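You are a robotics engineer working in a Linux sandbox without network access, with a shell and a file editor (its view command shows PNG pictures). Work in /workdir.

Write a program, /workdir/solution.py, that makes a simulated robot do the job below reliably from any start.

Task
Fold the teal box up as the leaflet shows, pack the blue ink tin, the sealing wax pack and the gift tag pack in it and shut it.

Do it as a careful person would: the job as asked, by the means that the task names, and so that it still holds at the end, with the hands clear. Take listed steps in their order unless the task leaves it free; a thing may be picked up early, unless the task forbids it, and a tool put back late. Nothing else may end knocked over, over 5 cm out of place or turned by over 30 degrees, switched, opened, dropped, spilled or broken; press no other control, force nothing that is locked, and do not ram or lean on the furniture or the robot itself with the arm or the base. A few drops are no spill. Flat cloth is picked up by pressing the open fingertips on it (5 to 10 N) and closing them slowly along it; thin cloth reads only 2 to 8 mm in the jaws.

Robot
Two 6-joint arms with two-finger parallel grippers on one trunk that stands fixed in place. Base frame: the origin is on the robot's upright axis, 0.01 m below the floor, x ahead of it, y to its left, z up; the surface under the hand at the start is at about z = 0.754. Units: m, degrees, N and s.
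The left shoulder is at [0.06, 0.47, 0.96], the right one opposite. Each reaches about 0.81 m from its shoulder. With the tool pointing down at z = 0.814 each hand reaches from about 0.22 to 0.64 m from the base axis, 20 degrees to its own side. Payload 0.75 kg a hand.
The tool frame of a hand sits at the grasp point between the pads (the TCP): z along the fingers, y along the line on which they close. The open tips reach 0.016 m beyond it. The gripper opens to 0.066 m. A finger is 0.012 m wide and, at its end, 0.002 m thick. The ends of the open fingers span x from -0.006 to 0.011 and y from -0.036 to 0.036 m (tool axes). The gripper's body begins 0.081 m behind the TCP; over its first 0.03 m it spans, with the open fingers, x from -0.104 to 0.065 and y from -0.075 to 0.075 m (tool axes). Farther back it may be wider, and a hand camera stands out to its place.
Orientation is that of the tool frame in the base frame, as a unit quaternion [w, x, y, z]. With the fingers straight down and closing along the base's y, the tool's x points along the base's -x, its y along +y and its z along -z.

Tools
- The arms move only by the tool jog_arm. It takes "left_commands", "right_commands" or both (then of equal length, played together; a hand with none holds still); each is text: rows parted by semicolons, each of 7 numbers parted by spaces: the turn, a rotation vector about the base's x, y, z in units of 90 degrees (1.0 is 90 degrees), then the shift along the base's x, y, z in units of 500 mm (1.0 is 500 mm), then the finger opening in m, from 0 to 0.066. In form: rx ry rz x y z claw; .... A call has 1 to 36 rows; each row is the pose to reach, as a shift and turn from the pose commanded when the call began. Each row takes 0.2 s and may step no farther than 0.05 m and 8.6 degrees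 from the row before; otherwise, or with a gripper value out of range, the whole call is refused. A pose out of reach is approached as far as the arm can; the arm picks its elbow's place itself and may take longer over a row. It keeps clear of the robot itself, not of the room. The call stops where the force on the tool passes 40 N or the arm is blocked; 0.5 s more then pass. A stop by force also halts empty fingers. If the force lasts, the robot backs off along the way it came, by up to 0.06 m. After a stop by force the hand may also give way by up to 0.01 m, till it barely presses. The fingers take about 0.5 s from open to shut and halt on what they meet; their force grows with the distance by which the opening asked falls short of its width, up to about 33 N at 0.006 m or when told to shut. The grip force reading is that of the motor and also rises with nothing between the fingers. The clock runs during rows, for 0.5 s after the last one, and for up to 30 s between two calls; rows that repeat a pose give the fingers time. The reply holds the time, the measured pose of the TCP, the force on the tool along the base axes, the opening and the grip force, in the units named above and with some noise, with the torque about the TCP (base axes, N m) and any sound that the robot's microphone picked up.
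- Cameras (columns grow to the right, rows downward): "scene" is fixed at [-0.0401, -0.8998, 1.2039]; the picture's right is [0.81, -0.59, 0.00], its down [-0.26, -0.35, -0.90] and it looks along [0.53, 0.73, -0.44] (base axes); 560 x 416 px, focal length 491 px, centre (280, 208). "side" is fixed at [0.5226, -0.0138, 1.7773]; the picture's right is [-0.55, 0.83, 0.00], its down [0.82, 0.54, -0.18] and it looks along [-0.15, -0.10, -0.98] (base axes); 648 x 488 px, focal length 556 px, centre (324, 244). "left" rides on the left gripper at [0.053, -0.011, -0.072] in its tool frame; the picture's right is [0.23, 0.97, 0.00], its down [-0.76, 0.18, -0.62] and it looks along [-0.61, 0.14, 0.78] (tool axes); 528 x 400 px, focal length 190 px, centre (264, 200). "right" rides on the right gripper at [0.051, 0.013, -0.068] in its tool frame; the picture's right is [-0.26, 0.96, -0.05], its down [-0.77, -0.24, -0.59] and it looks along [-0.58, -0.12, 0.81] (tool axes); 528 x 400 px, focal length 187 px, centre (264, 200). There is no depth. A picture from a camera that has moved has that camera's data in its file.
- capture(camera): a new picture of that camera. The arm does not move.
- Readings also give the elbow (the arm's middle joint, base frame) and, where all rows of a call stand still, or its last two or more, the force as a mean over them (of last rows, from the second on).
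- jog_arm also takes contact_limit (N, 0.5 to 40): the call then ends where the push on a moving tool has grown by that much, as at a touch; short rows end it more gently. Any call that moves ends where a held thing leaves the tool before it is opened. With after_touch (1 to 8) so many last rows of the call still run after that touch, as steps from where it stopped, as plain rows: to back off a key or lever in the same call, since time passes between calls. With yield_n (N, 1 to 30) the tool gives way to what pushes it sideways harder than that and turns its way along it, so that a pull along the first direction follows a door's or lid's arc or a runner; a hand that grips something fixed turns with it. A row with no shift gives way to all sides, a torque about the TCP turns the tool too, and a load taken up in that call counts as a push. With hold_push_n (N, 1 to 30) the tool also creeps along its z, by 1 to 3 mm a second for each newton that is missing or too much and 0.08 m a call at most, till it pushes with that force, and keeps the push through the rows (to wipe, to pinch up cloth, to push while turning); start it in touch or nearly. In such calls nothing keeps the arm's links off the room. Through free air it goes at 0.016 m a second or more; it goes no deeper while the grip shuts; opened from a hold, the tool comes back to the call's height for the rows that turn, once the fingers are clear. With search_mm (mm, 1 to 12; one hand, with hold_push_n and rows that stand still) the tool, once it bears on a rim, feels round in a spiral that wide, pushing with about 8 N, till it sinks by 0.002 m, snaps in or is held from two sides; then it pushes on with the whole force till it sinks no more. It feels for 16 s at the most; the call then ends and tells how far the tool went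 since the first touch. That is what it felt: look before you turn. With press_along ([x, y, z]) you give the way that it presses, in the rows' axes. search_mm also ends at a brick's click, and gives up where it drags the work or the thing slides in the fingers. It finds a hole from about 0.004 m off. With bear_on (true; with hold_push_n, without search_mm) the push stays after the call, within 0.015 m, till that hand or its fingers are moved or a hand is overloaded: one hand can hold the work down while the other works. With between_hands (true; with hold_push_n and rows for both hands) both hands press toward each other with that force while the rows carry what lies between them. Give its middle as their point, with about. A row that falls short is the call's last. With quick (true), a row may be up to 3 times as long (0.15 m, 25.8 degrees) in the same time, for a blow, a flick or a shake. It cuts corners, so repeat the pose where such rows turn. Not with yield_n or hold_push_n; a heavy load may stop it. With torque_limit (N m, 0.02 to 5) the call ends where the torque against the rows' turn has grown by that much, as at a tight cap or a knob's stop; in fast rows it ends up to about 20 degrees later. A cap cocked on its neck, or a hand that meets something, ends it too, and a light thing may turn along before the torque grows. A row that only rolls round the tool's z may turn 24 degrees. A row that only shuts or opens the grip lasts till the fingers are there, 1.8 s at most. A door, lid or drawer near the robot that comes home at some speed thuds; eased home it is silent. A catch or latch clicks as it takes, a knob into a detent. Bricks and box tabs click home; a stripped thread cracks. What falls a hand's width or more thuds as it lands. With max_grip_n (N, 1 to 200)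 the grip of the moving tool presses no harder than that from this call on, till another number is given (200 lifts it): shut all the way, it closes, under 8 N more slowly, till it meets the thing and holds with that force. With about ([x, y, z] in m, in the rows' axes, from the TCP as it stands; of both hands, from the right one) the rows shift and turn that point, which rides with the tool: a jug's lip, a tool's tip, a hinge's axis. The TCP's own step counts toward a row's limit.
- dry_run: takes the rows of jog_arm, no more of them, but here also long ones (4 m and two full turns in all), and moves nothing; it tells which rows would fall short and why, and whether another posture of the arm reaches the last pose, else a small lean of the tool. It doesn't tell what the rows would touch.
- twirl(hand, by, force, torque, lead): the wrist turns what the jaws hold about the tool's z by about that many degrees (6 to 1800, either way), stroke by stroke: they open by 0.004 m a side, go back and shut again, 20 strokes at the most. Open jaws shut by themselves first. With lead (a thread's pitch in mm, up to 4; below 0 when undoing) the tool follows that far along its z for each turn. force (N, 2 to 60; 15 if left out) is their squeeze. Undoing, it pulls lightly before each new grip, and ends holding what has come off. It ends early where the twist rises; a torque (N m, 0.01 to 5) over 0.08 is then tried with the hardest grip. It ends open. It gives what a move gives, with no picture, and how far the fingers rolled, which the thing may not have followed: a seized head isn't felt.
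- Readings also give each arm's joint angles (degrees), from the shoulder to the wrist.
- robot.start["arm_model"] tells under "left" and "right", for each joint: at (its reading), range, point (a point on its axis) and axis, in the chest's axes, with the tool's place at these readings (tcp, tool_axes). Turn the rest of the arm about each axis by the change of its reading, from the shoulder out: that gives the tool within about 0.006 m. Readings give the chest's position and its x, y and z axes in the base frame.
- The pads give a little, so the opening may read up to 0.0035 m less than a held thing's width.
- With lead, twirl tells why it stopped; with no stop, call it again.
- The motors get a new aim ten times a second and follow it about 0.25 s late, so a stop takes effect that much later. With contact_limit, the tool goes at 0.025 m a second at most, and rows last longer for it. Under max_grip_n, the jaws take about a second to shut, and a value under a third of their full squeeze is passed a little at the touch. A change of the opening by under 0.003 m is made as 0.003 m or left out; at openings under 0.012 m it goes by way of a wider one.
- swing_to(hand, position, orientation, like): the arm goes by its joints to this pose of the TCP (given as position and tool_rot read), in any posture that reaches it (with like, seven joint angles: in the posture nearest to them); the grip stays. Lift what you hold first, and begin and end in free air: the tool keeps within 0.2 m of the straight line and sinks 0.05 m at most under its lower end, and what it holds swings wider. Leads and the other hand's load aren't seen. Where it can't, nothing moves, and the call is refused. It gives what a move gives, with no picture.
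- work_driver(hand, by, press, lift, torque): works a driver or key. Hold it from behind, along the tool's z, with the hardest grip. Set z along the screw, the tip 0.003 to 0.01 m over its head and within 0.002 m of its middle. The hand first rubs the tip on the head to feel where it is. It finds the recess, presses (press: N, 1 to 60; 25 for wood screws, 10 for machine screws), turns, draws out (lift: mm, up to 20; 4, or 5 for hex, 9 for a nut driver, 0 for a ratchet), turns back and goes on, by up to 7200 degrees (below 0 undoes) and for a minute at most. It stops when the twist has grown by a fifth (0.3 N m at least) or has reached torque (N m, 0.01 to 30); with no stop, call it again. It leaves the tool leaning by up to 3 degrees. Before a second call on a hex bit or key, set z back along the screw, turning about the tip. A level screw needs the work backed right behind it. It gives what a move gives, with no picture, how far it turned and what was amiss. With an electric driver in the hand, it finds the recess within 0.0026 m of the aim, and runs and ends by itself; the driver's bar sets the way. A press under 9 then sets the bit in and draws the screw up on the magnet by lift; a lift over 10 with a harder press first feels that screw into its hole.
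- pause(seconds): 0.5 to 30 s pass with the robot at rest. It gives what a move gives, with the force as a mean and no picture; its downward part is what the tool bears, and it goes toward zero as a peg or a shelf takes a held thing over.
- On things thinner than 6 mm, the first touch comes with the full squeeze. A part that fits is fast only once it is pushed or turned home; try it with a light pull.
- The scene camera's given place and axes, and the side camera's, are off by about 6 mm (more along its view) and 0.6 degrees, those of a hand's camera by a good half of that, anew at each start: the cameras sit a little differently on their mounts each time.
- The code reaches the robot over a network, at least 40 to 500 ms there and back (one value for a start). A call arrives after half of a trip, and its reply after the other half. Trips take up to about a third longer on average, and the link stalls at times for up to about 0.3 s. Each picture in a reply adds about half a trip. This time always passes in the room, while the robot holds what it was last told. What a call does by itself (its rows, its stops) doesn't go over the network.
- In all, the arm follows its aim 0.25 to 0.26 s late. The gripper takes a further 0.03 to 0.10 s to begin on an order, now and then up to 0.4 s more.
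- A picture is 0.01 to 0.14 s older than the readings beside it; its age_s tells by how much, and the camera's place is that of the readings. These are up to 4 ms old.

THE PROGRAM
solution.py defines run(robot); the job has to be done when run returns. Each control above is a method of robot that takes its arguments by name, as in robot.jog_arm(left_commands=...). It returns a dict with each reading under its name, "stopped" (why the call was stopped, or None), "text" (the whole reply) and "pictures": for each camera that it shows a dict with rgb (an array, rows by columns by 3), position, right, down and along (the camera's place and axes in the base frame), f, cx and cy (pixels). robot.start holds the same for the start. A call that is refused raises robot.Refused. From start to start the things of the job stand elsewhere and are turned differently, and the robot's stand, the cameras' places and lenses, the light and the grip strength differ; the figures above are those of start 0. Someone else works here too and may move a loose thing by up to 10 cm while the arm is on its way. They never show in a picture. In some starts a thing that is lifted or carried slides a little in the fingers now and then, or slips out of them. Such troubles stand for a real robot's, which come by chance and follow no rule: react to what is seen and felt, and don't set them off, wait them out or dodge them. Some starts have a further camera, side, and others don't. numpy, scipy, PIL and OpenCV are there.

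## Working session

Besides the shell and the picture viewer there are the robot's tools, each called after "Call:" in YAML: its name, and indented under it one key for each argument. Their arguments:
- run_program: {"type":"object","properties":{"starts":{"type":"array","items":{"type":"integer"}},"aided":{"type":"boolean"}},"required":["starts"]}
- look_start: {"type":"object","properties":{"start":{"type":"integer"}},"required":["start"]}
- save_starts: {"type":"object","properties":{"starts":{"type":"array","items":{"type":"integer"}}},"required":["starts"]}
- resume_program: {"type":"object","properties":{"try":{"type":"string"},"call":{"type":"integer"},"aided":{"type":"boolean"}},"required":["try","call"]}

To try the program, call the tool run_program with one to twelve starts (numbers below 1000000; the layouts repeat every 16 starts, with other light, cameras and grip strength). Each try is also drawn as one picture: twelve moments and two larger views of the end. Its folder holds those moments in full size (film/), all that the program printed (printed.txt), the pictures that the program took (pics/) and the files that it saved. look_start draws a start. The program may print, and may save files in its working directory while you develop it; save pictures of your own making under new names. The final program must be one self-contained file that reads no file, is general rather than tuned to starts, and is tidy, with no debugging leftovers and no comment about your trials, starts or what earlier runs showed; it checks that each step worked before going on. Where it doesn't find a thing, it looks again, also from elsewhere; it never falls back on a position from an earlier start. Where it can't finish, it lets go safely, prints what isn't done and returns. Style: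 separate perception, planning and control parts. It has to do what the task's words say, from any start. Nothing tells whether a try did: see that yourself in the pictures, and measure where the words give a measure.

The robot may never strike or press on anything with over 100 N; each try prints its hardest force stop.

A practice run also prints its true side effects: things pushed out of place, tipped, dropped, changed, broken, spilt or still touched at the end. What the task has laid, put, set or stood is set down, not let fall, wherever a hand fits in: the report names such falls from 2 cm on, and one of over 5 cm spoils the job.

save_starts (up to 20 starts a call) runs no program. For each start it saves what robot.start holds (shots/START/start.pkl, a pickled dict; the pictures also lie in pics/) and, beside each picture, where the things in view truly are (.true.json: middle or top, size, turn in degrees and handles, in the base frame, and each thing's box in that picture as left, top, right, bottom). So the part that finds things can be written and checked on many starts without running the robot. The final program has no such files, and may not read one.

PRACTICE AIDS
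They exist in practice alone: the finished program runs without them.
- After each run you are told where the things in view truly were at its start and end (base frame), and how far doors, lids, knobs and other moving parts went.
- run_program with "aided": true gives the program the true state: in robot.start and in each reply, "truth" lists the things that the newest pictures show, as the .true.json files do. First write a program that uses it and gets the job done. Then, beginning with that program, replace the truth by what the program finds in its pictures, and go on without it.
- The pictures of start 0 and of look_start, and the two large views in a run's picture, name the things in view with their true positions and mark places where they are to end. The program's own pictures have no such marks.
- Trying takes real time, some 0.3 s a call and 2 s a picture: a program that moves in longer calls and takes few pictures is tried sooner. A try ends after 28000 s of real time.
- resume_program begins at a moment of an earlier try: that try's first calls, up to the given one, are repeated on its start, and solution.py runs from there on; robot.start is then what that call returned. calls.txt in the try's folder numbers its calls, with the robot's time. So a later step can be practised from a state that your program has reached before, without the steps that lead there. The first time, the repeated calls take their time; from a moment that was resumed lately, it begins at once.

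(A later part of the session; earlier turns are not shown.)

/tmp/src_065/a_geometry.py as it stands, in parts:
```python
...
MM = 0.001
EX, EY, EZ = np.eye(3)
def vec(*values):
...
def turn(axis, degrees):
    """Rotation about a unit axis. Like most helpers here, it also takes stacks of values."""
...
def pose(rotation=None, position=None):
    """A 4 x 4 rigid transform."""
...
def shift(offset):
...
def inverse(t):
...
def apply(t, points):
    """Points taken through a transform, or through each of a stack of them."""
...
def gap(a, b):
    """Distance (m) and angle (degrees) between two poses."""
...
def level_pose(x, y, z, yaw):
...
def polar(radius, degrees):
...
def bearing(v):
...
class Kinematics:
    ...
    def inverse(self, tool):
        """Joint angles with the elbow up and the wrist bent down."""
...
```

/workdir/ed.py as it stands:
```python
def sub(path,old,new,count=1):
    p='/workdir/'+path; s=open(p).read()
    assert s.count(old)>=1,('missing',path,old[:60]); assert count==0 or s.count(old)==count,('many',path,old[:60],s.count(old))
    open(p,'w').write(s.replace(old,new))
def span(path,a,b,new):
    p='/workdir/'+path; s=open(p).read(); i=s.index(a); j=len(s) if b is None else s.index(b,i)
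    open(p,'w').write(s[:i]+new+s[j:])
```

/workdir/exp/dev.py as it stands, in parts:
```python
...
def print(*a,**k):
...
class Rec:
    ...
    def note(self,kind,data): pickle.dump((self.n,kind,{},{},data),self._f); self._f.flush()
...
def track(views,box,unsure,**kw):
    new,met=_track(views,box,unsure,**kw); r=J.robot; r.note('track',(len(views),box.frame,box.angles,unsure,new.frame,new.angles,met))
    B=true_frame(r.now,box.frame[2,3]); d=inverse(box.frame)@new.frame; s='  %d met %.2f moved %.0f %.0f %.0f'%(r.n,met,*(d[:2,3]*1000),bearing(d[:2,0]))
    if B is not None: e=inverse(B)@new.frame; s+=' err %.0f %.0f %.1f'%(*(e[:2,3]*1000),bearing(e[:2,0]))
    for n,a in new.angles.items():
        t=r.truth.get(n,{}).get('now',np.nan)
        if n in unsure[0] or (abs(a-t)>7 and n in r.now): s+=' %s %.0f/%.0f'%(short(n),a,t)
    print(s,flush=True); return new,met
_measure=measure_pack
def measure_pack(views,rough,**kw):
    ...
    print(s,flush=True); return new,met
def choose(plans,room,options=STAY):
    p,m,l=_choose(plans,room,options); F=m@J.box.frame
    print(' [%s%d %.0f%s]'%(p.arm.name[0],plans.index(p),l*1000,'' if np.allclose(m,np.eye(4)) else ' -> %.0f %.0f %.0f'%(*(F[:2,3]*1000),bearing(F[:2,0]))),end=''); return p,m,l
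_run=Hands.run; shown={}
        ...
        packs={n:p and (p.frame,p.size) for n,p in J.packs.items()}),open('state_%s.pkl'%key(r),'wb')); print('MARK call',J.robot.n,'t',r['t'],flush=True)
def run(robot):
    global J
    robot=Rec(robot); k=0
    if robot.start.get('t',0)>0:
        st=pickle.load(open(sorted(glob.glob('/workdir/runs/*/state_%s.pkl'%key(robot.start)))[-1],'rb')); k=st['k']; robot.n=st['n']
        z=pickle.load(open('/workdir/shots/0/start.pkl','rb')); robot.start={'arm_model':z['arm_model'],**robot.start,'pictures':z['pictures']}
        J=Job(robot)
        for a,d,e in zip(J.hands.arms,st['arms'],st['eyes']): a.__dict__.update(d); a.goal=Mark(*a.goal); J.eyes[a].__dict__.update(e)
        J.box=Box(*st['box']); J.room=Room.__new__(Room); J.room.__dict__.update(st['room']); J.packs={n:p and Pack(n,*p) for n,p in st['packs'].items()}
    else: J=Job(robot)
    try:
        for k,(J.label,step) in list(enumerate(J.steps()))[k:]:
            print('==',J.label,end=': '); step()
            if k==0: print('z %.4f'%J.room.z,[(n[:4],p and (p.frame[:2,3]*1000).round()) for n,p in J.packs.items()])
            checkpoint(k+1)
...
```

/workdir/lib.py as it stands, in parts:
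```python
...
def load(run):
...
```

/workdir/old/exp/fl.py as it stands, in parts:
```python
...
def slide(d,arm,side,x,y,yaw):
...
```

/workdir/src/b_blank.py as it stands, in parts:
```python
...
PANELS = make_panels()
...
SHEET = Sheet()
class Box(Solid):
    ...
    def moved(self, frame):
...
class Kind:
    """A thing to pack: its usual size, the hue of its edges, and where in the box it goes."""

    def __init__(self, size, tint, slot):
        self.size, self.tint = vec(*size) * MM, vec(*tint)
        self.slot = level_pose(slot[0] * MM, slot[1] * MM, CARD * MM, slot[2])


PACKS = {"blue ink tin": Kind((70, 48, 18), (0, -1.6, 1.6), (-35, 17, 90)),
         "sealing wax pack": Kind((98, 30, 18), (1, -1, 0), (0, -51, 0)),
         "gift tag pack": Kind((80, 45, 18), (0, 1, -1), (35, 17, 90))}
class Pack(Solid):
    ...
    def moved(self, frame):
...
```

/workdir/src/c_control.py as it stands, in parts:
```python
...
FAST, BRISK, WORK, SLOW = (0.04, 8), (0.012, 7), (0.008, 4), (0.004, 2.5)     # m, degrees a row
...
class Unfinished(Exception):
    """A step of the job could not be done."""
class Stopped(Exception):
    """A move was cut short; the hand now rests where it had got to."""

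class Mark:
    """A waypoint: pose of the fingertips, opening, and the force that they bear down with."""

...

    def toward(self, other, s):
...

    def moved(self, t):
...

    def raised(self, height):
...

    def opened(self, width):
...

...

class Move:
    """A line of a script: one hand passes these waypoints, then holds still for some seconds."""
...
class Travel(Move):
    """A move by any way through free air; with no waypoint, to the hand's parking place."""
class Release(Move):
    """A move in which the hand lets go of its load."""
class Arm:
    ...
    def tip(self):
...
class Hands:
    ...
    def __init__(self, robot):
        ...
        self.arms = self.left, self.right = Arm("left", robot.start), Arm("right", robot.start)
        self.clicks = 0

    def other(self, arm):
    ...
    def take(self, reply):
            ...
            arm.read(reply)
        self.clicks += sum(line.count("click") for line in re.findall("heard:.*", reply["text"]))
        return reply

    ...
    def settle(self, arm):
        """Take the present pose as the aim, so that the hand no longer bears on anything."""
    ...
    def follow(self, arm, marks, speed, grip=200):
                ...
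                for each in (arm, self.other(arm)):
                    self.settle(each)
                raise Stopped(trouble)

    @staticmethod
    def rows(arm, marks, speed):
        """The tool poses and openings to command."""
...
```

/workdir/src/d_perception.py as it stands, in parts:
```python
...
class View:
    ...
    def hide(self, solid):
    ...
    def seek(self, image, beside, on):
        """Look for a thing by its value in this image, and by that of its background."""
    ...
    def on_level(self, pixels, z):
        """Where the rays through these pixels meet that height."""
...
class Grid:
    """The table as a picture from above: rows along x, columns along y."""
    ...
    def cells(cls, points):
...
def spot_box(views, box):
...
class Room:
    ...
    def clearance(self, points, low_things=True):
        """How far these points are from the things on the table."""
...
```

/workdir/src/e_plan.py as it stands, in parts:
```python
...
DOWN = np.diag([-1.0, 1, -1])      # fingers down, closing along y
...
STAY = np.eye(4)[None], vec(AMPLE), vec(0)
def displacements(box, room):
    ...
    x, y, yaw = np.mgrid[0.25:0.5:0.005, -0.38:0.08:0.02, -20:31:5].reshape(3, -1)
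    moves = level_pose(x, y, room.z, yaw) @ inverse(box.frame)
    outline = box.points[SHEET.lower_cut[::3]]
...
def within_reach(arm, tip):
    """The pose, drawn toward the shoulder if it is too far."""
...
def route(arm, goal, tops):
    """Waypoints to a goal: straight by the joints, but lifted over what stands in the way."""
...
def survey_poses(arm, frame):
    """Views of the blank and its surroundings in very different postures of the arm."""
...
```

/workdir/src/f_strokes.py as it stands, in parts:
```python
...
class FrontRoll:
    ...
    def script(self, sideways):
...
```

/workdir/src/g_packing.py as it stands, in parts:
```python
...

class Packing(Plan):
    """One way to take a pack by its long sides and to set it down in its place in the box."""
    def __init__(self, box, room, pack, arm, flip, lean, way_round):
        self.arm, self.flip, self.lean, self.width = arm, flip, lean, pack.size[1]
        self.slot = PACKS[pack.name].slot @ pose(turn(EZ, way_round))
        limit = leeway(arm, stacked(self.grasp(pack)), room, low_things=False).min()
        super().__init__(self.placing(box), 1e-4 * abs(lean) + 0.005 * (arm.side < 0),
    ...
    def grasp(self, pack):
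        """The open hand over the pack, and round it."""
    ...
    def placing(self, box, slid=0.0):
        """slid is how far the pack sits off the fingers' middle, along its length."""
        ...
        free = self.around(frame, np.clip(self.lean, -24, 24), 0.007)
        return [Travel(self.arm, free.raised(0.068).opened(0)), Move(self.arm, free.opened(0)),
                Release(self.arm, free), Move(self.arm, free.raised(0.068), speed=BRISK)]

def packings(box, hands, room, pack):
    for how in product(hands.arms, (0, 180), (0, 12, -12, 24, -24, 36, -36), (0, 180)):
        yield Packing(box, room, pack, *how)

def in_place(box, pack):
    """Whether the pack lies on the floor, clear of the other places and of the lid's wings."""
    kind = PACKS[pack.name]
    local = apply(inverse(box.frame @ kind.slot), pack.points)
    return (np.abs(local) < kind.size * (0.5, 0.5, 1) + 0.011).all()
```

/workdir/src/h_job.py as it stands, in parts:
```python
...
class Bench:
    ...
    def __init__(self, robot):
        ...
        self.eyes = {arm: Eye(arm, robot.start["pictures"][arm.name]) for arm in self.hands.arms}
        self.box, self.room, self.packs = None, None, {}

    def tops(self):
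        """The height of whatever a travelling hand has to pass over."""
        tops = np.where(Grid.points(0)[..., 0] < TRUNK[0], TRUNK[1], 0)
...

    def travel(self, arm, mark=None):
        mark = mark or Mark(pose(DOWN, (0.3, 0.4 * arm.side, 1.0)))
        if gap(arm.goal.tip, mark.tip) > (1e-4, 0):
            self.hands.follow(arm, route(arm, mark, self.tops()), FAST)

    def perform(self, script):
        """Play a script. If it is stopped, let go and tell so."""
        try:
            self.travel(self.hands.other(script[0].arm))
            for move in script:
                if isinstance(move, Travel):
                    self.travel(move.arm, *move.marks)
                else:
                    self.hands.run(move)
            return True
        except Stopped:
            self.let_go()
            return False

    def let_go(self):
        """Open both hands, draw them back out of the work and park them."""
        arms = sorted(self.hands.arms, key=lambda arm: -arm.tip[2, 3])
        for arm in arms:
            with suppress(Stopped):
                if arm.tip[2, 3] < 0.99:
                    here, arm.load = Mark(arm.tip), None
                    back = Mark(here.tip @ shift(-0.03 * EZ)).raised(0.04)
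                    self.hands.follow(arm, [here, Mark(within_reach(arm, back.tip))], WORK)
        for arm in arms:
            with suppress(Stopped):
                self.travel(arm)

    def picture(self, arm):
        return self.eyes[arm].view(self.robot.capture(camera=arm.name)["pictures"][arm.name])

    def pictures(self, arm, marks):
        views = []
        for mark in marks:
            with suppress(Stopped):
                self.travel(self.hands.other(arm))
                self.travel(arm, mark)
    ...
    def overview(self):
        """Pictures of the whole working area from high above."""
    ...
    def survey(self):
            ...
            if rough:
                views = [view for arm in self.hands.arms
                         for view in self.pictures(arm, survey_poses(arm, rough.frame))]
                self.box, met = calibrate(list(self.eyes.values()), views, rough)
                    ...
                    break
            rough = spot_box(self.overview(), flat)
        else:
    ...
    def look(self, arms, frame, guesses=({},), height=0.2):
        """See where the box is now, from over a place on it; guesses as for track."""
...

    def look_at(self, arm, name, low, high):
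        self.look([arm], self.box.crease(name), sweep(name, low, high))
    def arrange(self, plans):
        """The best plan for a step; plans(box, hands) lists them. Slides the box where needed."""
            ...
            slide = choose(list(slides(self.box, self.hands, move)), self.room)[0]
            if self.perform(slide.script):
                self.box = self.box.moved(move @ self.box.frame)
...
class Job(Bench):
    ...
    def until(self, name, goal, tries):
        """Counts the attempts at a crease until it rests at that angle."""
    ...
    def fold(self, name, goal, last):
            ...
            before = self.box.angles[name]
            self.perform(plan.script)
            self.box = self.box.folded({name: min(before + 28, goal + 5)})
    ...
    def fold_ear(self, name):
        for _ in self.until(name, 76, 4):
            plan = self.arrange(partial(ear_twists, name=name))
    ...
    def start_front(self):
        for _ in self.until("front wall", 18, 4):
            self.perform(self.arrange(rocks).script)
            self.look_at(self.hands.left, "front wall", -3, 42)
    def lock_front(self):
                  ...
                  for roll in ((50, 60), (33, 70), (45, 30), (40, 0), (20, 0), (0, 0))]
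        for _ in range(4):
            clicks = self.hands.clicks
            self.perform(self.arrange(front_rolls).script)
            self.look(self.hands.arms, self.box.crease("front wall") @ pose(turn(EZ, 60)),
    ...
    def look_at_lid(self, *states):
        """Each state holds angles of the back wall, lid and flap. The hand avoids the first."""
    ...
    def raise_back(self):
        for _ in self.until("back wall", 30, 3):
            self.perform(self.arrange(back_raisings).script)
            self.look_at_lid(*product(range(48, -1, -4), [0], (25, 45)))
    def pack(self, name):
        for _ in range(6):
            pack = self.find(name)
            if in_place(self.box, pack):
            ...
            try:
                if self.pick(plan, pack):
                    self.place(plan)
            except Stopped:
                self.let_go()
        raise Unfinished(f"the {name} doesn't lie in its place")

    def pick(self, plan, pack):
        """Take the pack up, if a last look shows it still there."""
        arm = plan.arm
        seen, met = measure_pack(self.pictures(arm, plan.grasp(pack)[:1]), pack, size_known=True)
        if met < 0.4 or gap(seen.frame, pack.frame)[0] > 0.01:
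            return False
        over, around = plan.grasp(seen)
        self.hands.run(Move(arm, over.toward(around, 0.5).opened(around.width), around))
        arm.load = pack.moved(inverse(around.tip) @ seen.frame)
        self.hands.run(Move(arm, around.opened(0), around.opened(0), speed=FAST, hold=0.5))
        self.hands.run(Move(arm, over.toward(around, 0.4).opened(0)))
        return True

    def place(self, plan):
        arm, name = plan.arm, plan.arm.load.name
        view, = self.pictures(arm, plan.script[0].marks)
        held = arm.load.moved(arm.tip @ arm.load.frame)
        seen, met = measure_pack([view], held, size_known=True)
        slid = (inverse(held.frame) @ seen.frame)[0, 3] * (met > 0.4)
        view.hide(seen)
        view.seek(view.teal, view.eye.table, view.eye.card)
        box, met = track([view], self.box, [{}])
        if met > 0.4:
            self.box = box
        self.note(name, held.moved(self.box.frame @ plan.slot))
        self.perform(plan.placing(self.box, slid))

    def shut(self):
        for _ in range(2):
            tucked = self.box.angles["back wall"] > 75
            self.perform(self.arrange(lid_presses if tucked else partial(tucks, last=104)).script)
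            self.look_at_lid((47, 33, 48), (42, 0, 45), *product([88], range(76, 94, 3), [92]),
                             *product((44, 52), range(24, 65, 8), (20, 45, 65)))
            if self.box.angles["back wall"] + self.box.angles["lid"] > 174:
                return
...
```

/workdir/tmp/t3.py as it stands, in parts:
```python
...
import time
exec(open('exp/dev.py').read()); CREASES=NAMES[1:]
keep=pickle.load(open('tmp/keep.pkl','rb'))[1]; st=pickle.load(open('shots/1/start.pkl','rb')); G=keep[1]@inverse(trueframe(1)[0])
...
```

View /workdir/runs/066_start7/film.png

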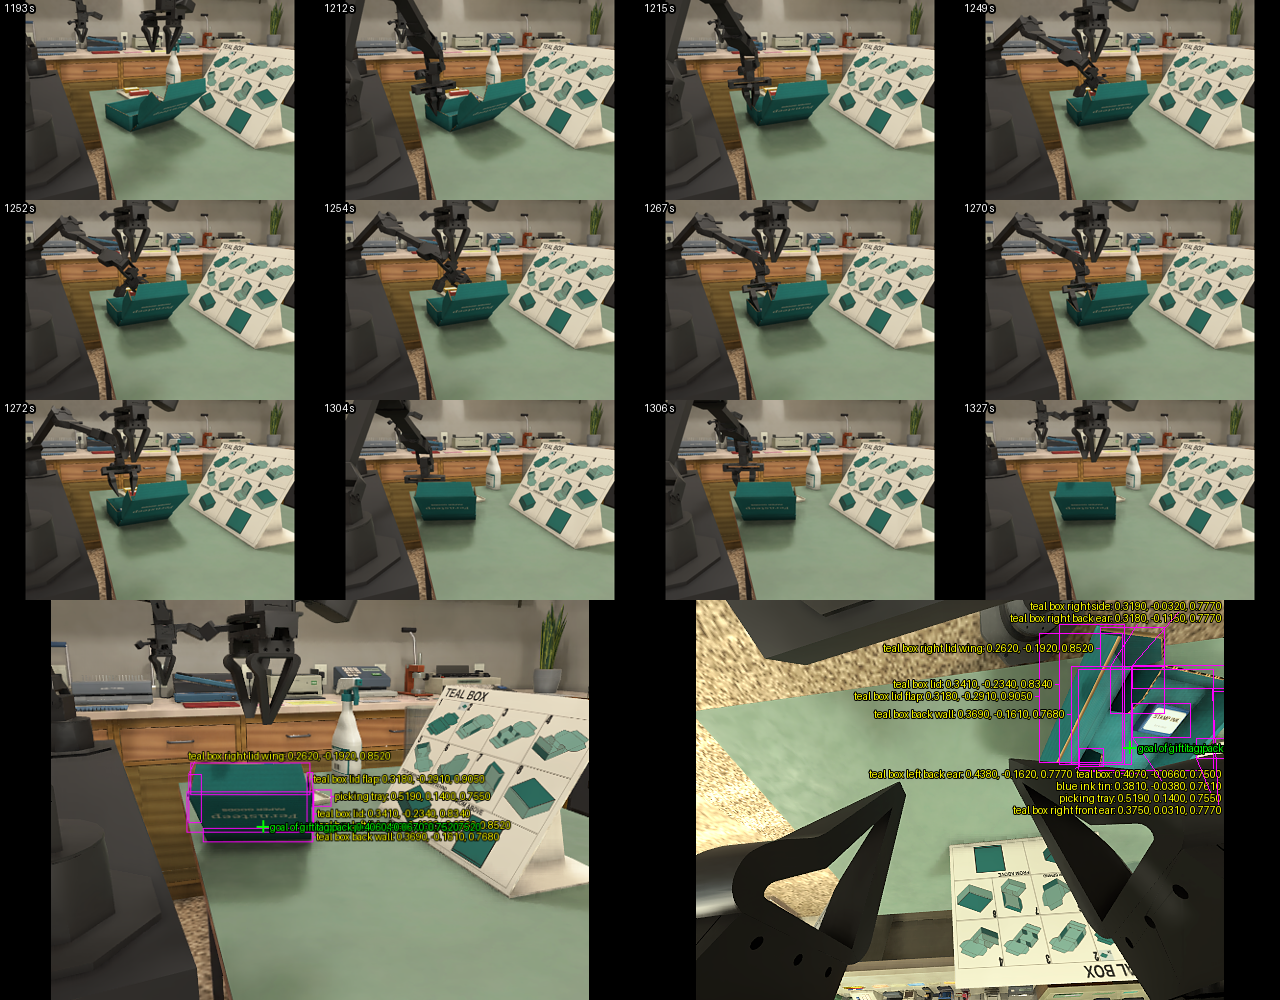

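```bash
cd /workdir && cat lib.py; cat tmp/t10.py; cat src/a_geometry.py | sed -n 95,172p
```

```text
import pickle,glob,sys,json
from PIL import Image
for f in sorted(glob.glob('/workdir/src/*.py')): exec(compile(open(f).read(),f,'exec'))
np.set_printoptions(precision=2,suppress=True,linewidth=200)
def load(run):
    out=[]
    with open(f'/workdir/runs/{run}/log.pkl','rb') as f:
        while True:
            try: out.append(pickle.load(f))
            except Exception: break
    files=sorted([f for f in glob.glob(f'/workdir/runs/{run}/pics/*.png')],key=lambda f:int(f.split('/')[-1].split('_')[0]))
    caps=[o for o in out if o[1]=='capture']
    for o,f in zip(caps,files[len(files)-len(caps):]):
        for p in o[3]['pictures'].values(): p['file']=f
    return out
def meas(r,h):
    q=r[h+'_tool_rot']; return pose(Rotation.from_quat(q[1:]+q[:1]).as_matrix(), r[h+'_position'])
def getpic(r):
    p=dict(list(r['pictures'].values())[0]); p['rgb']=np.array(Image.open(p['file']).convert('RGB')); return p
def trueframe(i):
    T={}
    for f in glob.glob(f'/workdir/shots/{i}/pics/*.true.json'):
        for t in json.load(open(f))['things']: T[t['name'].replace('teal box ','')]=t
    ref={'back wall':((0,-108.3),(0,-81.6)),'front wall':((0,108.1),(0,81.6)),'inner wall':((0,167.5),(0,141.3)),'left side':((120.5,0),(94,0)),'right side':((-120.5,0),(-94,0)),'wall top':((0,138),(0,134.5)),
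    'left back ear':((120.5,-107.5),(121.3,-78.3)),'right back ear':((-120.5,-107.5),(-121.3,-78.3)),'left front ear':((120.5,107.5),(121.3,78.3)),'right front ear':((-120.5,107.5),(-121.3,78.3))}
    A=[];B=[]
    for n,(c,p) in ref.items():
        if n in T: A+=[c,p];B+=[T[n]['centre'],T[n]['pivot']]
    A=np.array(A)/1000;B=np.array(B);a=A[:,0]+1j*A[:,1];b=B[:,0]+1j*B[:,1]
    ang=np.angle(np.sum((b-b.mean())*np.conj(a-a.mean()))); o=b.mean()-a.mean()*np.exp(1j*ang)
    z=(sum(T['teal box']['foot_top_z'])+T['teal box']['centre'][2])/3-0.0015
    return pose(rot(EZ*ang),[o.real,o.imag,z]),T
def survey(run):
    i=int(run.split('start')[1]); L=load(run); st=L[0][3] if 'rgb' in L[0][3]['pictures']['left'] else pickle.load(open(f'/workdir/shots/{i}/start.pkl','rb'))
    eyes=[Eye(Arm(h,st),st['pictures'][h]) for h in ('left','right')]
    views=[e.view(getpic(l[3])) for e in eyes for l in [l for l in L if l[1]=='capture' and l[2]['camera']==e.arm.name][:10]]
    rough=spot_box([View(st['pictures'][c]) for c in ('scene','left','right')],Box(shift(.745*EZ)))
    box,met=calibrate(eyes,views,rough); return eyes,views,box,met

def lastrun(start): return sorted(glob.glob(f'/workdir/runs/*_start{start}'))[-1].split('/')[-1]
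def restore(run):
    """eyes, room as calibrated in that run (or the latest of that start that has a checkpoint)"""
    import os
    fs=glob.glob(f'/workdir/runs/{run}/state_*.pkl') or sorted(glob.glob(f'/workdir/runs/*_{run.split("_")[1]}/state_*_*.pkl'))
    st=pickle.load(open(fs[-1],'rb')); z=pickle.load(open('/workdir/shots/0/start.pkl','rb')); eyes={}
    for h,d,e in zip(('left','right'),st['arms'],st['eyes']):
        a=Arm(h,z); E=Eye(a,z['pictures'][h]); a.__dict__.update(d); a.goal=Mark(*a.goal); E.__dict__.update(e); eyes[h]=E
    room=Room.__new__(Room); room.__dict__.update(st['room']); return eyes,room,st
REF={'teal box':('centre',0,0),'back wall':('pivot',0,-81.6),'front wall':('pivot',0,81.6),'far side':('pivot',94,0),'near side':('pivot',-94,0),'inside':('top',0,-1.8)}
def named(r): return {t['name'].replace('teal box ','').replace('left','far').replace('right','near').replace('lid wing','wing'):t for t in r.get('truth') or []}
def true_frame(T,z):
    pts=[(complex(*r[1:])/1000,complex(*T[n][r[0]][:2])) for n,r in REF.items() if n in T]
    if len(pts)<2: return None
    a,b=np.array(pts).T
    ang=np.angle(np.sum((b-b.mean())*np.conj(a-a.mean()))+(0.004*np.exp(1j*np.radians(T['teal box']['yaw']+180)) if 'teal box' in T else 0)); o=b.mean()-a.mean()*np.exp(1j*ang)
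    return pose(rot(EZ*ang),[o.real,o.imag,z])
def looks(run,only=None):
    """every track() call of a run: call number, views, prior box, unsure, result, true box"""
    eyes,room,st=restore(run); caps=[]; ang={}; w={'left':OPEN,'right':OPEN}; B=None
    for n,name,kw,r,note in load(run):
        for h in w: w[h]=r.get(h+'_width',w[h])
        T=named(r); ang.update({k:t['now'] for k,t in T.items() if k in PANELS}); F=true_frame(T,room.z); B=B if F is None else F
        if name=='capture': caps.append((kw['camera'],r,dict(w)))
        if name=='track' and (only is None or n in only):
            views=[]
            for c,r,ww in [c for c in caps if c[0] in w][-note[0]:]: eyes[c].arm.opening=ww[c]; views.append(eyes[c].view(getpic(r)))
            yield n,views,Box(*note[1:3]),note[3],Box(*note[4:6]),Box(note[4] if B is None else B,ang)
def overlay(v,*solids,k=1):
    im=cv2.resize((255*((v.rgb-4).clip(0,255)/255)**.8).astype('u1'),None,fx=k,fy=k); im[cv2.resize(np.uint8(v.hidden),None,fx=k,fy=k)>0,2]=90
    for s,c in zip(solids,((255,0,0),(255,255,0),(255,0,255))):
        for p in v.outline(s)[1]: cv2.circle(im,tuple(np.int32((p+.5)*k*8-4)),8,c,-1,shift=3)
    return im
def sheet(ims,cols):
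    ims=list(ims)
    while len(ims)%cols: ims.append(ims[0]*0)
    Image.fromarray(np.vstack([np.hstack(ims[i:i+cols]) for i in range(0,len(ims),cols)])).save('/workdir/tmp/m.png')
def state(run,k):
    import types
    run=run if '_' in str(run) else lastrun(run)
    sts=[pickle.load(open(f,'rb')) for f in sorted(glob.glob(f'/workdir/runs/*_{run.split("_")[1]}/state_*_*.pkl')) if f.split('/')[-2]<=run]
    st=[s for s in sts if s['k']==k][-1]; z=pickle.load(open('/workdir/shots/0/start.pkl','rb'))
    J=Job(types.SimpleNamespace(start=z))
    for a,d,e in zip(J.hands.arms,st['arms'],st['eyes']): a.__dict__.update(d); a.goal=Mark(*a.goal); J.eyes[a].__dict__.update(e)
    J.box=Box(*st['box']); J.room=Room.__new__(Room); J.room.__dict__.update(st['room']); J.packs={n:p and Pack(n,*p) for n,p in st['packs'].items()}
    return J
def why(plan,room,m=np.eye(4)):
    l,arm,mk=plan.tightest(room,m); i=[k for k,mv in enumerate(plan.script) if mk in mv.marks][0]; mk=mk.moved(m); q=arm.loaded_joints(mk); pts=HAND_CORNERS.at(mk)
    c=dict(trunk=(HAND_CORNERS.at(Mark(arm.kin.forward(q)@TIP,mk.width))[...,::2]-TRUNK).max(-1).min(),sh=np.linalg.norm((pts-arm.kin.shoulder)[:,:2],axis=1).min()-.12,room=room.clearance(pts).min(),reach=REACH-np.linalg.norm(wrist_offset(arm,mk.tip)),joint=.004*(np.minimum(q-arm.kin.low,arm.kin.high-q).min()-2),wrist=.002*(q[4]-STRAIGHT_WRIST))
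    return '%.0f %s move %d %s (hands %.0f)'%(l*1000,arm.name[0],i,min(c,key=c.get),plan.limit*1000)
"""dry planning of the whole job on surveyed layouts"""
from lib import *
import time
class R: pass
for run in sys.argv[1:]:
    i=int(run.split('start')[1])
    eyes,views,box,met=survey(run); room=Room(views,box); room.note(filter(None,[spot_pack(views,n,room.z,room.to_edge>-.03) for n in PACKS]))
    r=R(); r.start=load(run)[0][3]; H=Hands(r); H.arms=H.left,H.right=[e.arm for e in eyes]
    def step(label,plans,after):
        global box
        t=time.time(); P=list(plans(box,H)); p,m,l=choose(P,room,displacements(box,room)); s=''
        if not np.allclose(m,np.eye(4)):
            S=list(slides(box,H,m)); sp,_,sl=choose(S,room); box=box.moved(m@box.frame); s='-> %d %d %d by %s%s %d'%(*(box.frame[:2,3]*1000),round(bearing(box.frame[:2,0])),sp.arm.name[0],'drag'*int(sp.cost>.02),sl*1000)
        print(f' {label}:{p.arm.name[0]}{P.index(p)} {l*1000:.0f}',s,'(%.0fs)'%(time.time()-t) if time.time()-t>3 else '',end='|'); box=box.folded(after)
    print('\n',i,box.frame[:2,3])
    for n in ('far side','near side'):
        for a in (28,60,84): step(n[0]+'s',partial(folds,name=n,last=138),{n:a})
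    for n in [f"{side} {end} ear" for end in ("back", "front") for side in SIDES]: step(''.join(w[0] for w in n.split()),partial(ear_twists,name=n),{n:88})
    step('rock',rocks,{'front wall':27}); step('roll',front_rolls,{'front wall':90,'wall top':90,'inner wall':90})
    for n in ('far wing','near wing'):
        for a in (28,60,95): step(n[0]+'w',partial(folds,name=n,last=161),{n:a})
    for a in (28,50): step('fl',partial(folds,name='lid flap',last=98),{'lid flap':a})
    step('back',back_raisings,{'back wall':43}); step('shut',shuttings,{})
    return [(a + (b - a) * (k + 0.5) / count, (b - a) / (2 * count)) for k in range(count)]


class Solid:
    """Convex parts, given by the middles and half vectors of short pieces of their edges."""

    def __init__(self, points, halves, parts):
        self.points, self.halves, self.parts = points, halves, parts

    @staticmethod
    def of(prisms, step):
        """Each prism is a pair of rings of corners."""
        pieces, parts = [], []
        for low, high in prisms:
            edges = [*zip(low, high), *zip(low, np.roll(low, 1, 0)),
                     *zip(high, np.roll(high, 1, 0))]
            new = [piece for a, b in edges for piece in cut(a, b, step)]
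            new += [(corner, np.zeros(3)) for corner in (*low, *high)]
            parts.append(len(pieces) + np.arange(len(new)))
            pieces += new
        return Solid(*np.array(pieces).transpose(1, 0, 2), parts)

    def placed(self, t):
        return Solid(apply(t, self.points), self.halves @ t[:3, :3].T, self.parts)

    def blemishes(self, eye):
        return np.zeros((0, 4, 3))


def block(xs, ys, zs):
    """An upright prism between these limits."""
    ring = [(xs[0], ys[0]), (xs[1], ys[0]), (xs[1], ys[1]), (xs[0], ys[1])]
    return np.array([[(x, y, z) for x, y in ring] for z in zs], float)


class Kinematics:
    """One arm: waist, shoulder, elbow, forearm roll, wrist pitch, wrist roll (degrees)."""

    UPPER = vec(0.05955, 0, 0.3)
    FOREARM = 0.3
    HAND = 0.1997
    TOOL_AXES = np.array([[0, 0, 1.0], [0, 1, 0], [-1, 0, 0]])
    JOINTS = [0, 1, 3, 4, 5, 6]

    def __init__(self, model):
        self.shoulder = np.array(model["point"][1]) + vec(0, 0, 0.96)
        self.low, self.high = np.array(model["range"])[self.JOINTS].T

    def chain(self, q):
        """Tool pose, and a point on and the direction of each joint's axis."""
        q = np.moveaxis(q, -1, 0)
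        waist = turn(EZ, q[0])
        elbow = self.shoulder + waist @ turn(EY, q[1]) @ self.UPPER
        fore = waist @ turn(EY, q[1] + q[2] - 90) @ turn(EX, q[3])
        wrist = elbow + fore @ EX * self.FOREARM
        hand = fore @ turn(EY, q[4]) @ turn(EX, q[5])
        shoulder = np.zeros_like(elbow) + self.shoulder
        return (pose(hand @ self.TOOL_AXES, wrist + hand @ EX * self.HAND),
                np.stack([shoulder, shoulder, elbow, wrist, wrist, wrist], -2),
                np.stack([waist @ EZ, waist @ EY, waist @ EY, fore @ EX, fore @ EY, hand @ EX], -2))

    def forward(self, q):
        return self.chain(q)[0]

    def inverse(self, tool):
        """Joint angles with the elbow up and the wrist bent down."""
        hand = tool[..., :3, :3] @ self.TOOL_AXES.T
        x, y, z = np.moveaxis(tool[..., :3, 3] - hand @ EX * self.HAND - self.shoulder, -1, 0)
        upper, lean = np.linalg.norm(self.UPPER), np.arctan2(self.UPPER[0], self.UPPER[2])
        far = np.clip(np.sqrt(x * x + y * y + z * z), 0.05, upper + self.FOREARM - 1e-4)
        bend = np.arccos((far ** 2 - upper ** 2 - self.FOREARM ** 2) / (2 * upper * self.FOREARM))
        rise = np.arctan2(self.FOREARM * np.sin(bend), upper + self.FOREARM * np.cos(bend))
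        q = np.degrees([np.arctan2(y, x), np.arctan2(np.hypot(x, y), z) - rise - lean, bend + lean])
        m = turn(EY, 90 - q[1] - q[2]) @ turn(EZ, -q[0]) @ hand
        twist, pitch, roll = np.degrees([np.arctan2(m[..., 1, 0], -m[..., 2, 0]),
                                         np.arccos(np.clip(m[..., 0, 0], -1, 1)),
                                         np.arctan2(m[..., 0, 1], m[..., 0, 2])])
        return np.stack([*q, twist, pitch, (twist + roll + 180) % 360 - 180 - twist], -1)
```

```bash
cd /workdir && ls runs | tr '\n' ' ' | cut -c1-1500; df -h . | tail -1; ./py - <<'E'
from ed import *
sub('src/b_blank.py','''    """A thing to pack: its usual size, the hue of its edges, and where in the box it goes."""

    def __init__(self, size, tint, slot):
        self.size, self.tint = vec(*size) * MM, vec(*tint)
''','''    """A thing to pack: its usual size, the hue of its edges, and where in the box it goes.

    With a heel it is set down one long edge first, which brings the wrist nearer to the shoulder.
    """

    def __init__(self, size, tint, slot, heel=0):
        self.size, self.tint, self.heel = vec(*size) * MM, vec(*tint), heel
''')
sub('src/b_blank.py','(0, -51, 0)),','(10, -52, 0), 20),')
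sub('src/g_packing.py','''        self.slot = PACKS[pack.name].slot @ pose(turn(EZ, way_round))
''','''        kind = PACKS[pack.name]
        self.slot = kind.slot @ pose(turn(EX, -kind.heel) @ turn(EZ, way_round),
                                     polar(self.width / 2, kind.heel)[1] * EZ)
''')
sub('src/h_job.py','held.moved(self.box.frame @ plan.slot)','held.moved(self.box.frame @ PACKS[name].slot)')
E
```

```text
002_start1 003_start1 003_start6 004_start13 006_start1 007_start1 008_start1 009_start1 010_start1 011_start1 012_start1 013_start1 014_start1 015_start1 016_start1 017_start1 018_start1 019_start1 020_start1 021_start1 022_start1 023_start1 024_start1 025_start1 026_start1 027_start1 028_start1 029_start1 030_start1 031_start1 032_start1 033_start1 034_start1 035_start1 036_start1 037_start1 038_start1 039_start1 040_start1 041_start1 042_start1 043_start1 044_start1 045_start1 046_start1 047_start1 048_start1 049_start10 049_start13 049_start2 049_start7 050_start10 050_start13 050_start2 050_start7 051_start10 051_start13 051_start2 051_start7 052_start7 053_start7 054_start7 055_start7 056_start7 057_start7 058_start7 059_start7 060_start7 061_start7 062_start7 063_start7 064_start7 065_start7 066_start7 
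/dev/vda        252G  2.8G   79G   4% /
```

```bash
cd /workdir && ./py - <<'E'
from ed import *
J='src/h_job.py'
sub(J,'''        self.box, self.room, self.packs = None, None, {}
''','''        self.box, self.room, self.packs = None, None, {}
        self.way_back = []       # the script that returns a held pack to where it lay
        self.doubted = False     # whether the last script was called off for another look
''')
span(J,'''    def travel(self, arm, mark=None):''','''    def picture(self, arm):''','''    def travel(self, arm, mark=None):
        mark = mark or Mark(pose(DOWN, (0.3, 0.4 * arm.side, 1.0)))
        if gap(arm.goal.tip, mark.tip) > (1e-4, 0):
            self.hands.follow(arm, route(arm, mark, self.tops()), FAST)

    def play(self, *moves):
        for move in moves:
            if isinstance(move, Travel):
                self.travel(move.arm, *move.marks)
            else:
                self.hands.run(move)

    def perform(self, plan):
        """Play a script if a last look shows the box in its place; tell whether it ran through."""
        try:
            self.play(Travel(self.hands.other(plan.arm)), plan.script[0])
            self.doubted = not self.doubted and not self.glimpse(self.picture(plan.arm))
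            if not self.doubted:
                self.play(*plan.script[1:])
                return True
        except Stopped:
            self.let_go()
        return False

    def let_go(self):
        """Put back what is held, open both hands, draw them out of the work and park them."""
        with suppress(Stopped):
            if any(arm.load for arm in self.hands.arms):
                self.play(*self.way_back)
        arms = sorted(self.hands.arms, key=lambda arm: -arm.tip[2, 3])
        for arm in arms:
            with suppress(Stopped):
                here, arm.load = Mark(arm.tip), None
                if arm.tip[2, 3] < 0.99:
                    back = Mark(here.tip @ shift(-0.03 * EZ)).raised(0.04)
                    self.hands.follow(arm, [here, Mark(within_reach(arm, back.tip))], WORK)
        for arm in arms:
            with suppress(Stopped):
                self.travel(arm)

''')
sub(J,'''    def look_at(self, arm, name, low, high):''','''    def glimpse(self, view):
        """The box as one close picture shows it, or None if it isn't about where it was."""
        seen, met = track([view], self.box, [{}])
        below = view.on_level(view.centre[None], self.room.z)
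        moved = np.linalg.norm(apply(seen.frame @ inverse(self.box.frame), below) - below)
        return seen if met > 0.25 and moved < 0.012 else None

    def look_at(self, arm, name, low, high):''')
sub(J,'self.perform(slide.script)','self.perform(slide)')
sub(J,'self.perform(plan.script)','self.perform(plan)',2)
sub(J,'self.perform(self.arrange(rocks).script)','self.perform(self.arrange(rocks))')
sub(J,'''            clicks = self.hands.clicks
            self.perform(self.arrange(front_rolls).script)''','''            self.perform(self.arrange(front_rolls))''')
sub(J,'self.perform(self.arrange(back_raisings).script)','self.perform(self.arrange(back_raisings))')
sub(J,'self.until(name, 76, 4)','self.until(name, 76, 6)')
sub(J,'self.until("front wall", 18, 4)','self.until("front wall", 18, 6)')
sub(J,'self.until("back wall", 30, 3)','self.until("back wall", 30, 6)')
sub(J,'''        for _ in range(4):
            self.perform(self.arrange(front''','''        for _ in range(6):
            self.perform(self.arrange(front''')
span(J,'''                views = [view for arm in self.hands.arms
                         for view in self.pictures(arm, survey_poses''','''            rough = spot_box(self.overview(), flat)''','''                tour = [(arm, list(survey_poses(arm, rough.frame))) for arm in self.hands.arms]
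                tour.append((tour[0][0], tour[0][1][:1]))     # shows that the blank has lain still
                views = [view for leg in tour for view in self.pictures(*leg)]
                self.box, met = calibrate(list(self.eyes.values()), views, rough)
                if np.median(met) > 0.45 and min(met[0], met[-1]) > 0.3:
                    break
''')
span(J,'''            try:
                if self.pick(plan, pack):''','''def run(robot):''','''            try:
                self.pick(plan, pack)
                self.place(plan)
            except Stopped as trouble:
                if isinstance(trouble, Slipped):
                    self.note(name, pack.moved(level_pose(*plan.arm.tip[:2, 3], self.room.z, 0)))
                self.let_go()
                self.look([self.hands.right], self.box.frame)
        raise Unfinished(f"the {name} doesn't lie in its place")

    def pick(self, plan, pack):
        arm = plan.arm
        self.play(Travel(self.hands.other(arm)), Travel(arm, plan.grasp(pack)[0]))
        seen, met = measure_pack([self.picture(arm)], pack, size_known=True)
        if met < 0.25 or gap(seen.frame, pack.frame)[0] > 0.01:
            raise Stopped("the pack has been moved")
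        over, around = plan.grasp(seen)
        self.play(Move(arm, over.toward(around, 0.5).opened(around.width), around))
        arm.load = pack.moved(inverse(around.tip) @ seen.frame)
        self.way_back = setting_down(arm, over, around)
        self.play(Move(arm, around.opened(0), around.opened(0), speed=FAST, hold=0.5))
        if abs(arm.opening - pack.size[1]) > 0.008:
            arm.load = None
            raise Stopped("the fingers have missed the pack")
        self.play(Move(arm, over.toward(around, 0.4).opened(0)))

    def place(self, plan):
        """Over the box, see where it is and how the pack sits in the fingers; then set it down."""
        arm = plan.arm
        self.play(plan.script[0])
        view, held = self.picture(arm), arm.load.moved(arm.tip @ arm.load.frame)
        seen, met = measure_pack([view], held, size_known=True)
        view.hide(seen)
        view.seek(view.teal, view.eye.table, view.eye.card)
        box = self.glimpse(view)
        self.doubted = not self.doubted and not box
        if self.doubted:
            raise Stopped("the box has been moved")
        self.box = box or self.box
        self.play(*plan.placing(self.box, (inverse(held.frame) @ seen.frame)[0, 3] * (met > 0.4)))
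        self.note(held.name, held.moved(self.box.frame @ PACKS[held.name].slot))

    def shut(self):
        for attempt in range(8):
            tucked = self.box.angles["back wall"] > 75
            last = min(104 + 2 * attempt, 110)
            self.perform(self.arrange(lid_presses if tucked else partial(tucks, last=last)))
            self.look_at_lid((47, 33, 48), (42, 0, 45), *product([88], range(76, 94, 3), [92]),
                             *product((44, 52), range(24, 65, 8), (20, 45, 65)))
            if tucked and self.box.angles["back wall"] + self.box.angles["lid"] > 174:
                return
        raise Unfinished("the lid doesn't stay shut")


''')
G='src/g_packing.py'
sub(G,'''class Packing(Plan):''','''def setting_down(arm, over, free):
    return [Travel(arm, over.opened(0)), Move(arm, free.opened(0)), Release(arm, free),
            Move(arm, over.opened(free.width), speed=BRISK)]


class Packing(Plan):''')
span(G,'''        return [Travel(self.arm, free.raised(0.068)''','''

def packings''','''        return setting_down(self.arm, free.raised(0.068), free)
''')
C='src/c_control.py'
sub(C,'''class Mark:''','''class Slipped(Stopped):
    """The hand has lost its load."""


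class Mark:''')
sub(C,'''        self.clicks = 0
''','')
sub(C,'''        self.clicks += sum(line.count("click") for line in re.findall("heard:.*", reply["text"]))
''','')
sub(C,'''                    self.settle(each)
                raise Stopped(trouble)''','''                    self.settle(each)
                if "left the tool" in trouble:
                    arm.load = None
                    raise Slipped(trouble)
                raise Stopped(trouble)''')
P='src/e_plan.py'
span(P,'''    moves = level_pose(x, y, room.z, yaw) @ inverse(box.frame)''','''

def choose''','''    moves = np.vstack([STAY[0], level_pose(x, y, room.z, yaw) @ inverse(box.frame)])
    outline = box.points[SHEET.lower_cut[::3]]
    points = apply(moves, outline)
    corners = apply(moves @ box.frame, np.c_[PANELS["floor"].outline, np.zeros(4)] * MM)
    halfway = room.clearance((points + outline) / 2).min(1) - min(0, room.clearance(outline).min())
    on_table = room.to_edge[Grid.cells(corners)].min(1) - 0.015
    limit = np.min([on_table, 2 * room.clearance(points).min(1) - 0.006,
                    np.where(halfway < 0, halfway, 1),
                    points[..., 0].min(1) - 0.15,
                    room.to_edge[Grid.cells(points)].min(1) + 0.06], 0)
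    cost = 0.008 + 0.03 * np.linalg.norm(points - outline, axis=-1).mean(1)
    limit[0], cost[0] = on_table[0], 0
    possible = (limit > 0) | (cost == 0)
    return moves[possible], limit[possible], cost[possible]
''')
D='exp/dev.py'
sub(D,"s='  %d met %.2f moved","s=('  %d met' if len(views)>1 else '  %d glimpse')%r.n+' %.2f moved")
sub(D,"%(r.n,met,*(d[:2,3]*1000),bearing(d[:2,0]))\n","%(met,*(d[:2,3]*1000),bearing(d[:2,0]))\n")
sub(D,"_measure=measure_pack","""_calibrate=calibrate
def calibrate(*a):
    box,met=_calibrate(*a); print('survey met',(met*100).astype(int)); return box,met
_measure=measure_pack""")
E
sed -n 1,25p src/a_geometry.py; ./mk a
```

```text
import re
from contextlib import suppress
from functools import partial
from itertools import product

import cv2
import numpy as np
from scipy.spatial.distance import cdist
from scipy.spatial.transform import Rotation

# ======================================================================================
# Geometry and kinematics
# ======================================================================================

MM = 0.001
EX, EY, EZ = np.eye(3)


def vec(*values):
    return np.array(values, float)


def unit(v):
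    return np.asarray(v, float) / np.linalg.norm(v)
```

Call:
resume_program:
  try: "066_start7"
  call: 604
  aided: true

```text
start 7: the program ran to its end; ended at 1522 s after 136 calls; force stops 0; side effects: none; picture: runs/067_start7/film.png
truly, at the start (base frame, m): teal box middle [0.454, -0.204, 0.75], turned 173.0 degrees; blue ink tin middle [0.536, 0.052, 0.762], turned -168.0 degrees; teal box inside top [0.453, -0.205, 0.752], turned 173.0 degrees; sealing wax pack middle [0.526, 0.165, 0.763], turned 176.0 degrees; gift tag pack middle [0.509, 0.238, 0.762], turned -3.0 degrees; teal box right side middle [0.334, -0.189, 0.75], turned to 0.0 degrees (shut 90.0, open 0.0); teal box right front ear middle [0.347, -0.082, 0.75], turned to -0.0 degrees (shut 90.0, open 0.0); picking tray middle [0.518, 0.139, 0.755], turned 6.0 degrees; teal box right back ear middle [0.321, -0.295, 0.75], turned to 0.0 degrees (shut 90.0, open 0.0); teal box inner wall middle [0.474, -0.037, 0.75], turned to -0.0 degrees (shut 90.0, open 0.0); teal box front wall middle [0.467, -0.096, 0.75], turned to -0.0 degrees (shut 90.0, open 0.0); teal box wall top middle [0.471, -0.066, 0.75], turned to -0.0 degrees (shut 90.0, open 0.0); teal box back wall middle [0.44, -0.311, 0.75], turned to -0.0 degrees (shut 90.0, open 0.0); teal box right lid wing middle [0.318, -0.403, 0.75], turned to 0.0 degrees (shut 90.0, open 0.0); teal box left side middle [0.573, -0.219, 0.75], turned to 0.0 degrees (shut 90.0, open 0.0); teal box left front ear middle [0.587, -0.112, 0.75], turned to -0.0 degrees (shut 90.0, open 0.0)
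truly, at the end (base frame, m): teal box middle [0.414, -0.098, 0.75], turned -172.0 degrees; blue ink tin middle [0.379, -0.087, 0.761], turned 97.0 degrees; teal box inside top [0.415, -0.1, 0.752], turned -172.0 degrees; sealing wax pack middle [0.428, -0.152, 0.762], turned -173.0 degrees; gift tag pack middle [0.446, -0.077, 0.761], turned -77.0 degrees; teal box right back ear middle [0.361, -0.185, 0.777], turned to 89.5 degrees (shut 90.0, open 0.0); teal box back wall middle [0.426, -0.18, 0.777], turned to 87.6 degrees (shut 90.0, open 0.0); teal box right lid wing middle [0.327, -0.115, 0.783], turned to 93.1 degrees (shut 90.0, open 0.0); teal box right side middle [0.321, -0.112, 0.777], turned to 89.6 degrees (shut 90.0, open 0.0); teal box lid middle [0.415, -0.105, 0.803], turned to 92.4 degrees (shut 90.0, open 0.0); teal box left back ear middle [0.49, -0.167, 0.777], turned to 89.5 degrees (shut 90.0, open 0.0); picking tray middle [0.518, 0.139, 0.755], turned 6.0 degrees; teal box left lid wing middle [0.502, -0.09, 0.783], turned to 94.3 degrees (shut 90.0, open 0.0); teal box left side middle [0.508, -0.085, 0.777], turned to 89.4 degrees (shut 90.0, open 0.0); teal box wall top middle [0.403, -0.021, 0.804], turned to 89.2 degrees (shut 90.0, open 0.0)
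truly, parts that move: teal box right side turns from 90 (shut) to 0 (open) degrees: 0 at the start, 0 to 89.6 on the way, 89.6 at the end; teal box right front ear turns from 90 (shut) to 0 (open) degrees: -0 at the start, -0 to 89.6 on the way, 89.6 at the end; teal box right back ear turns from 90 (shut) to 0 (open) degrees: 0 at the start, 0 to 90.2 on the way, 89.5 at the end; teal box inner wall turns from 90 (shut) to 0 (open) degrees: -0 at the start, -0 to 90.1 on the way, 90.1 at the end; teal box front wall turns from 90 (shut) to 0 (open) degrees: -0 at the start, -0 to 89.5 on the way, 89.5 at the end; teal box wall top turns from 90 (shut) to 0 (open) degrees: -0 at the start, -0 to 89.2 on the way, 89.2 at the end; teal box back wall turns from 90 (shut) to 0 (open) degrees: -0 at the start, -0 to 90.5 on the way, 87.6 at the end; teal box right lid wing turns from 90 (shut) to 0 (open) degrees: 0 at the start, 0 to 93.7 on the way, 93.1 at the end
shut the lid | | r e 0 1 1 w31 g0 F 0 0 -4
  738 met 0.86 moved -1 0 0 err -1 1 0.1 BW 89/88 lid 90/92 LF 92/87
MARK call 739 t 1519.2
```

```bash
cd /workdir && ./last 7 | cut -c1-150
```

```text
#### runs/067_start7
== pack the sealing wax pack:   609 pack met 0.87 moved -2 -1 -4 size [96. 29. 19.] err [-2.  2.  0.] -0
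 [l22 10 -> 425 -80 -20] [r13 21]  612 glimpse 0.91 moved 0 1 -0 err -1 2 0.1
     614   NS=90 NBE=90 IW=90 WT=89 FW=90 BW=41 FBE=90 nwing=94 FS=90 fwing=95 | box -1 -1 -0 | r e -2 1 -1 w2 g0 F -1 -0 2
     616   | box 11 19 -20 | r e 0 -1 -1 w2 g0 F -4 -8 1
     618   | box 11 19 -20 | r e -0 0 -1 w30 g0 F 1 1 -4
  623 met 0.43 moved 3 -3 -0 err 0 -1 0.0
  627 met 0.70 moved 2 -2 -0 err -1 0 0.4
 [l22 7]  629 pack met 0.94 moved 1 0 1 size [96. 29. 19.] err [-1.  2.  0.] 1
     631   LF=43 | box 1 -0 -0 | l e -0 2 -1 w41 g0 F 1 0 3
     634   | box 1 -0 -0 | l e -1 2 -2 w28 g0 F 2 -0 2
     636   | box 1 -0 -0 | l e -1 2 -2 w28 g0 F -1 -0 -5
  638 pack met 0.57 moved 2 -0 0 size [96. 29. 19.] err [ 1.  2. -2.] 1 tilt 19
  638 glimpse 0.74 moved -1 2 -0 err -2 2 0.3
     641   | box 2 -2 -0 | l e -2 -4 1 w28 g0 F -6 5 2
     643   | box 2 -2 -0 | l e -0 -4 2 w36 g0 F -0 -0 2
     645   | box 2 -2 -0 | l e -2 -3 0 w36 g0 F 0 -1 -4
  650 pack met 0.87 moved 1 1 -1 size [99. 30. 18.] err [ 1. -3. -2.] 1 slot -3 -1 -1
MARK call 651 t 1355.3
== pack the gift tag pack:   656 pack met 0.93 moved -2 1 2 size [75. 42. 18.] err [ 2. -1.  0.] 0
 [l6 6 -> 415 -100 10] [r13 21]  659 glimpse 0.92 moved 0 -1 -0 err -2 2 0.1
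     661   | box -1 -2 0 | r e -3 -0 -1 w2 g0 F -1 -3 2
     663   | box -2 -26 29 | r e -1 0 -1 w2 g0 F 2 7 -3
     665   | box -2 -27 29 | r e -0 0 0 w30 g0 F -1 1 -4
  670 met 0.63 moved -2 -5 -1 err -1 -0 0.2
 [l6 1]  672 pack met 0.57 moved -1 -2 -0 size [75. 42. 18.] err [ 1. -3.  0.] 0
     674   | box 1 0 -0 | l e 1 -0 2 w54 g0 F -0 -0 5
     677   | box 1 0 -0 | l e 2 1 2 w44 g0 F -1 2 8
     679   | box 1 0 -0 | l e 0 2 -1 w44 g0 F -1 -0 -5
  682 pack met 0.65 moved 2 -1 5 size [75. 42. 18.] err [ 2. -1.  2.] -0
  682 glimpse 0.83 moved 0 2 0 err -1 2 0.3
     685   | box 1 -3 -1 | l e -0 -2 3 w44 g0 F 5 -9 5
     687   | box 1 -3 -1 | l e 0 -3 3 w49 g0 F 5 -8 -0
     689   | box 1 -3 -1 | l e 1 -1 1 w49 g0 F 1 0 -3
  694 pack met 0.90 moved -2 -0 -2 size [77. 46. 18.] err [ 2. -0.  0.] -0 slot -1 -1 4
MARK call 695 t 1432.1
== shut the lid:  [r0 10]  697 glimpse 0.38 moved 1 -6 -0 err 0 -4 0.2
     700   FFE=90 | box 1 -3 -1 | l e -0 1 -0 w58 g0 F -4 6 3
     703   LF=48 lid=60 BW=90 | box 1 -2 -1 | r e 1 1 3 w56 g0 F -7 -4 1
     705   | box 1 -2 -1 | l e -1 -1 -0 w58 g0 F 4 -6 -4
     708   lid=63 | box 1 -2 -1 | l e -1 -1 3 w35 g0 F 0 -2 3
     710   | box 1 -2 -1 | r e -0 1 1 w56 g0 F 1 1 4
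     712   LF=52 | box 1 -1 -1 | r e 1 -4 0 w56 g0 F -5 -3 3
     714   LF=81 lid=65 | box 1 0 -1 | l e 0 1 0 w35 g0 F -5 9 3
     716   LF=98 lid=68 | box 2 0 -1 | l e 5 3 -1 w35 g0 F -5 11 2
     718   LF=97 lid=79 | box 2 0 -1 | l e 5 3 -0 w35 g0 F 0 2 4
     720   BW=87 lid=82 LF=93 | box 1 4 -1 | l e -0 -0 1 w35 g0 F 5 -6 -3
     722   | box 1 4 -1 | r e 0 0 0 w56 g0 F -1 1 -5
  727 met 0.80 moved 1 6 -1 err 0 1 0.1 BW 88/87 lid 82/82 LF 92/93
 [r4 25]  729 glimpse 0.82 moved -0 1 0 err -0 2 0.1
     732   LF=87 lid=92 | box -0 -1 -0 | r e -1 0 -1 w31 g0 F 1 2 13
     734   | box -0 -1 -0 | r e 0 1 1 w31 g0 F 0 0 -4
  738 met 0.86 moved -1 0 0 err -1 1 0.1 BW 89/88 lid 90/92 LF 92/87
MARK call 739 t 1519.2
```

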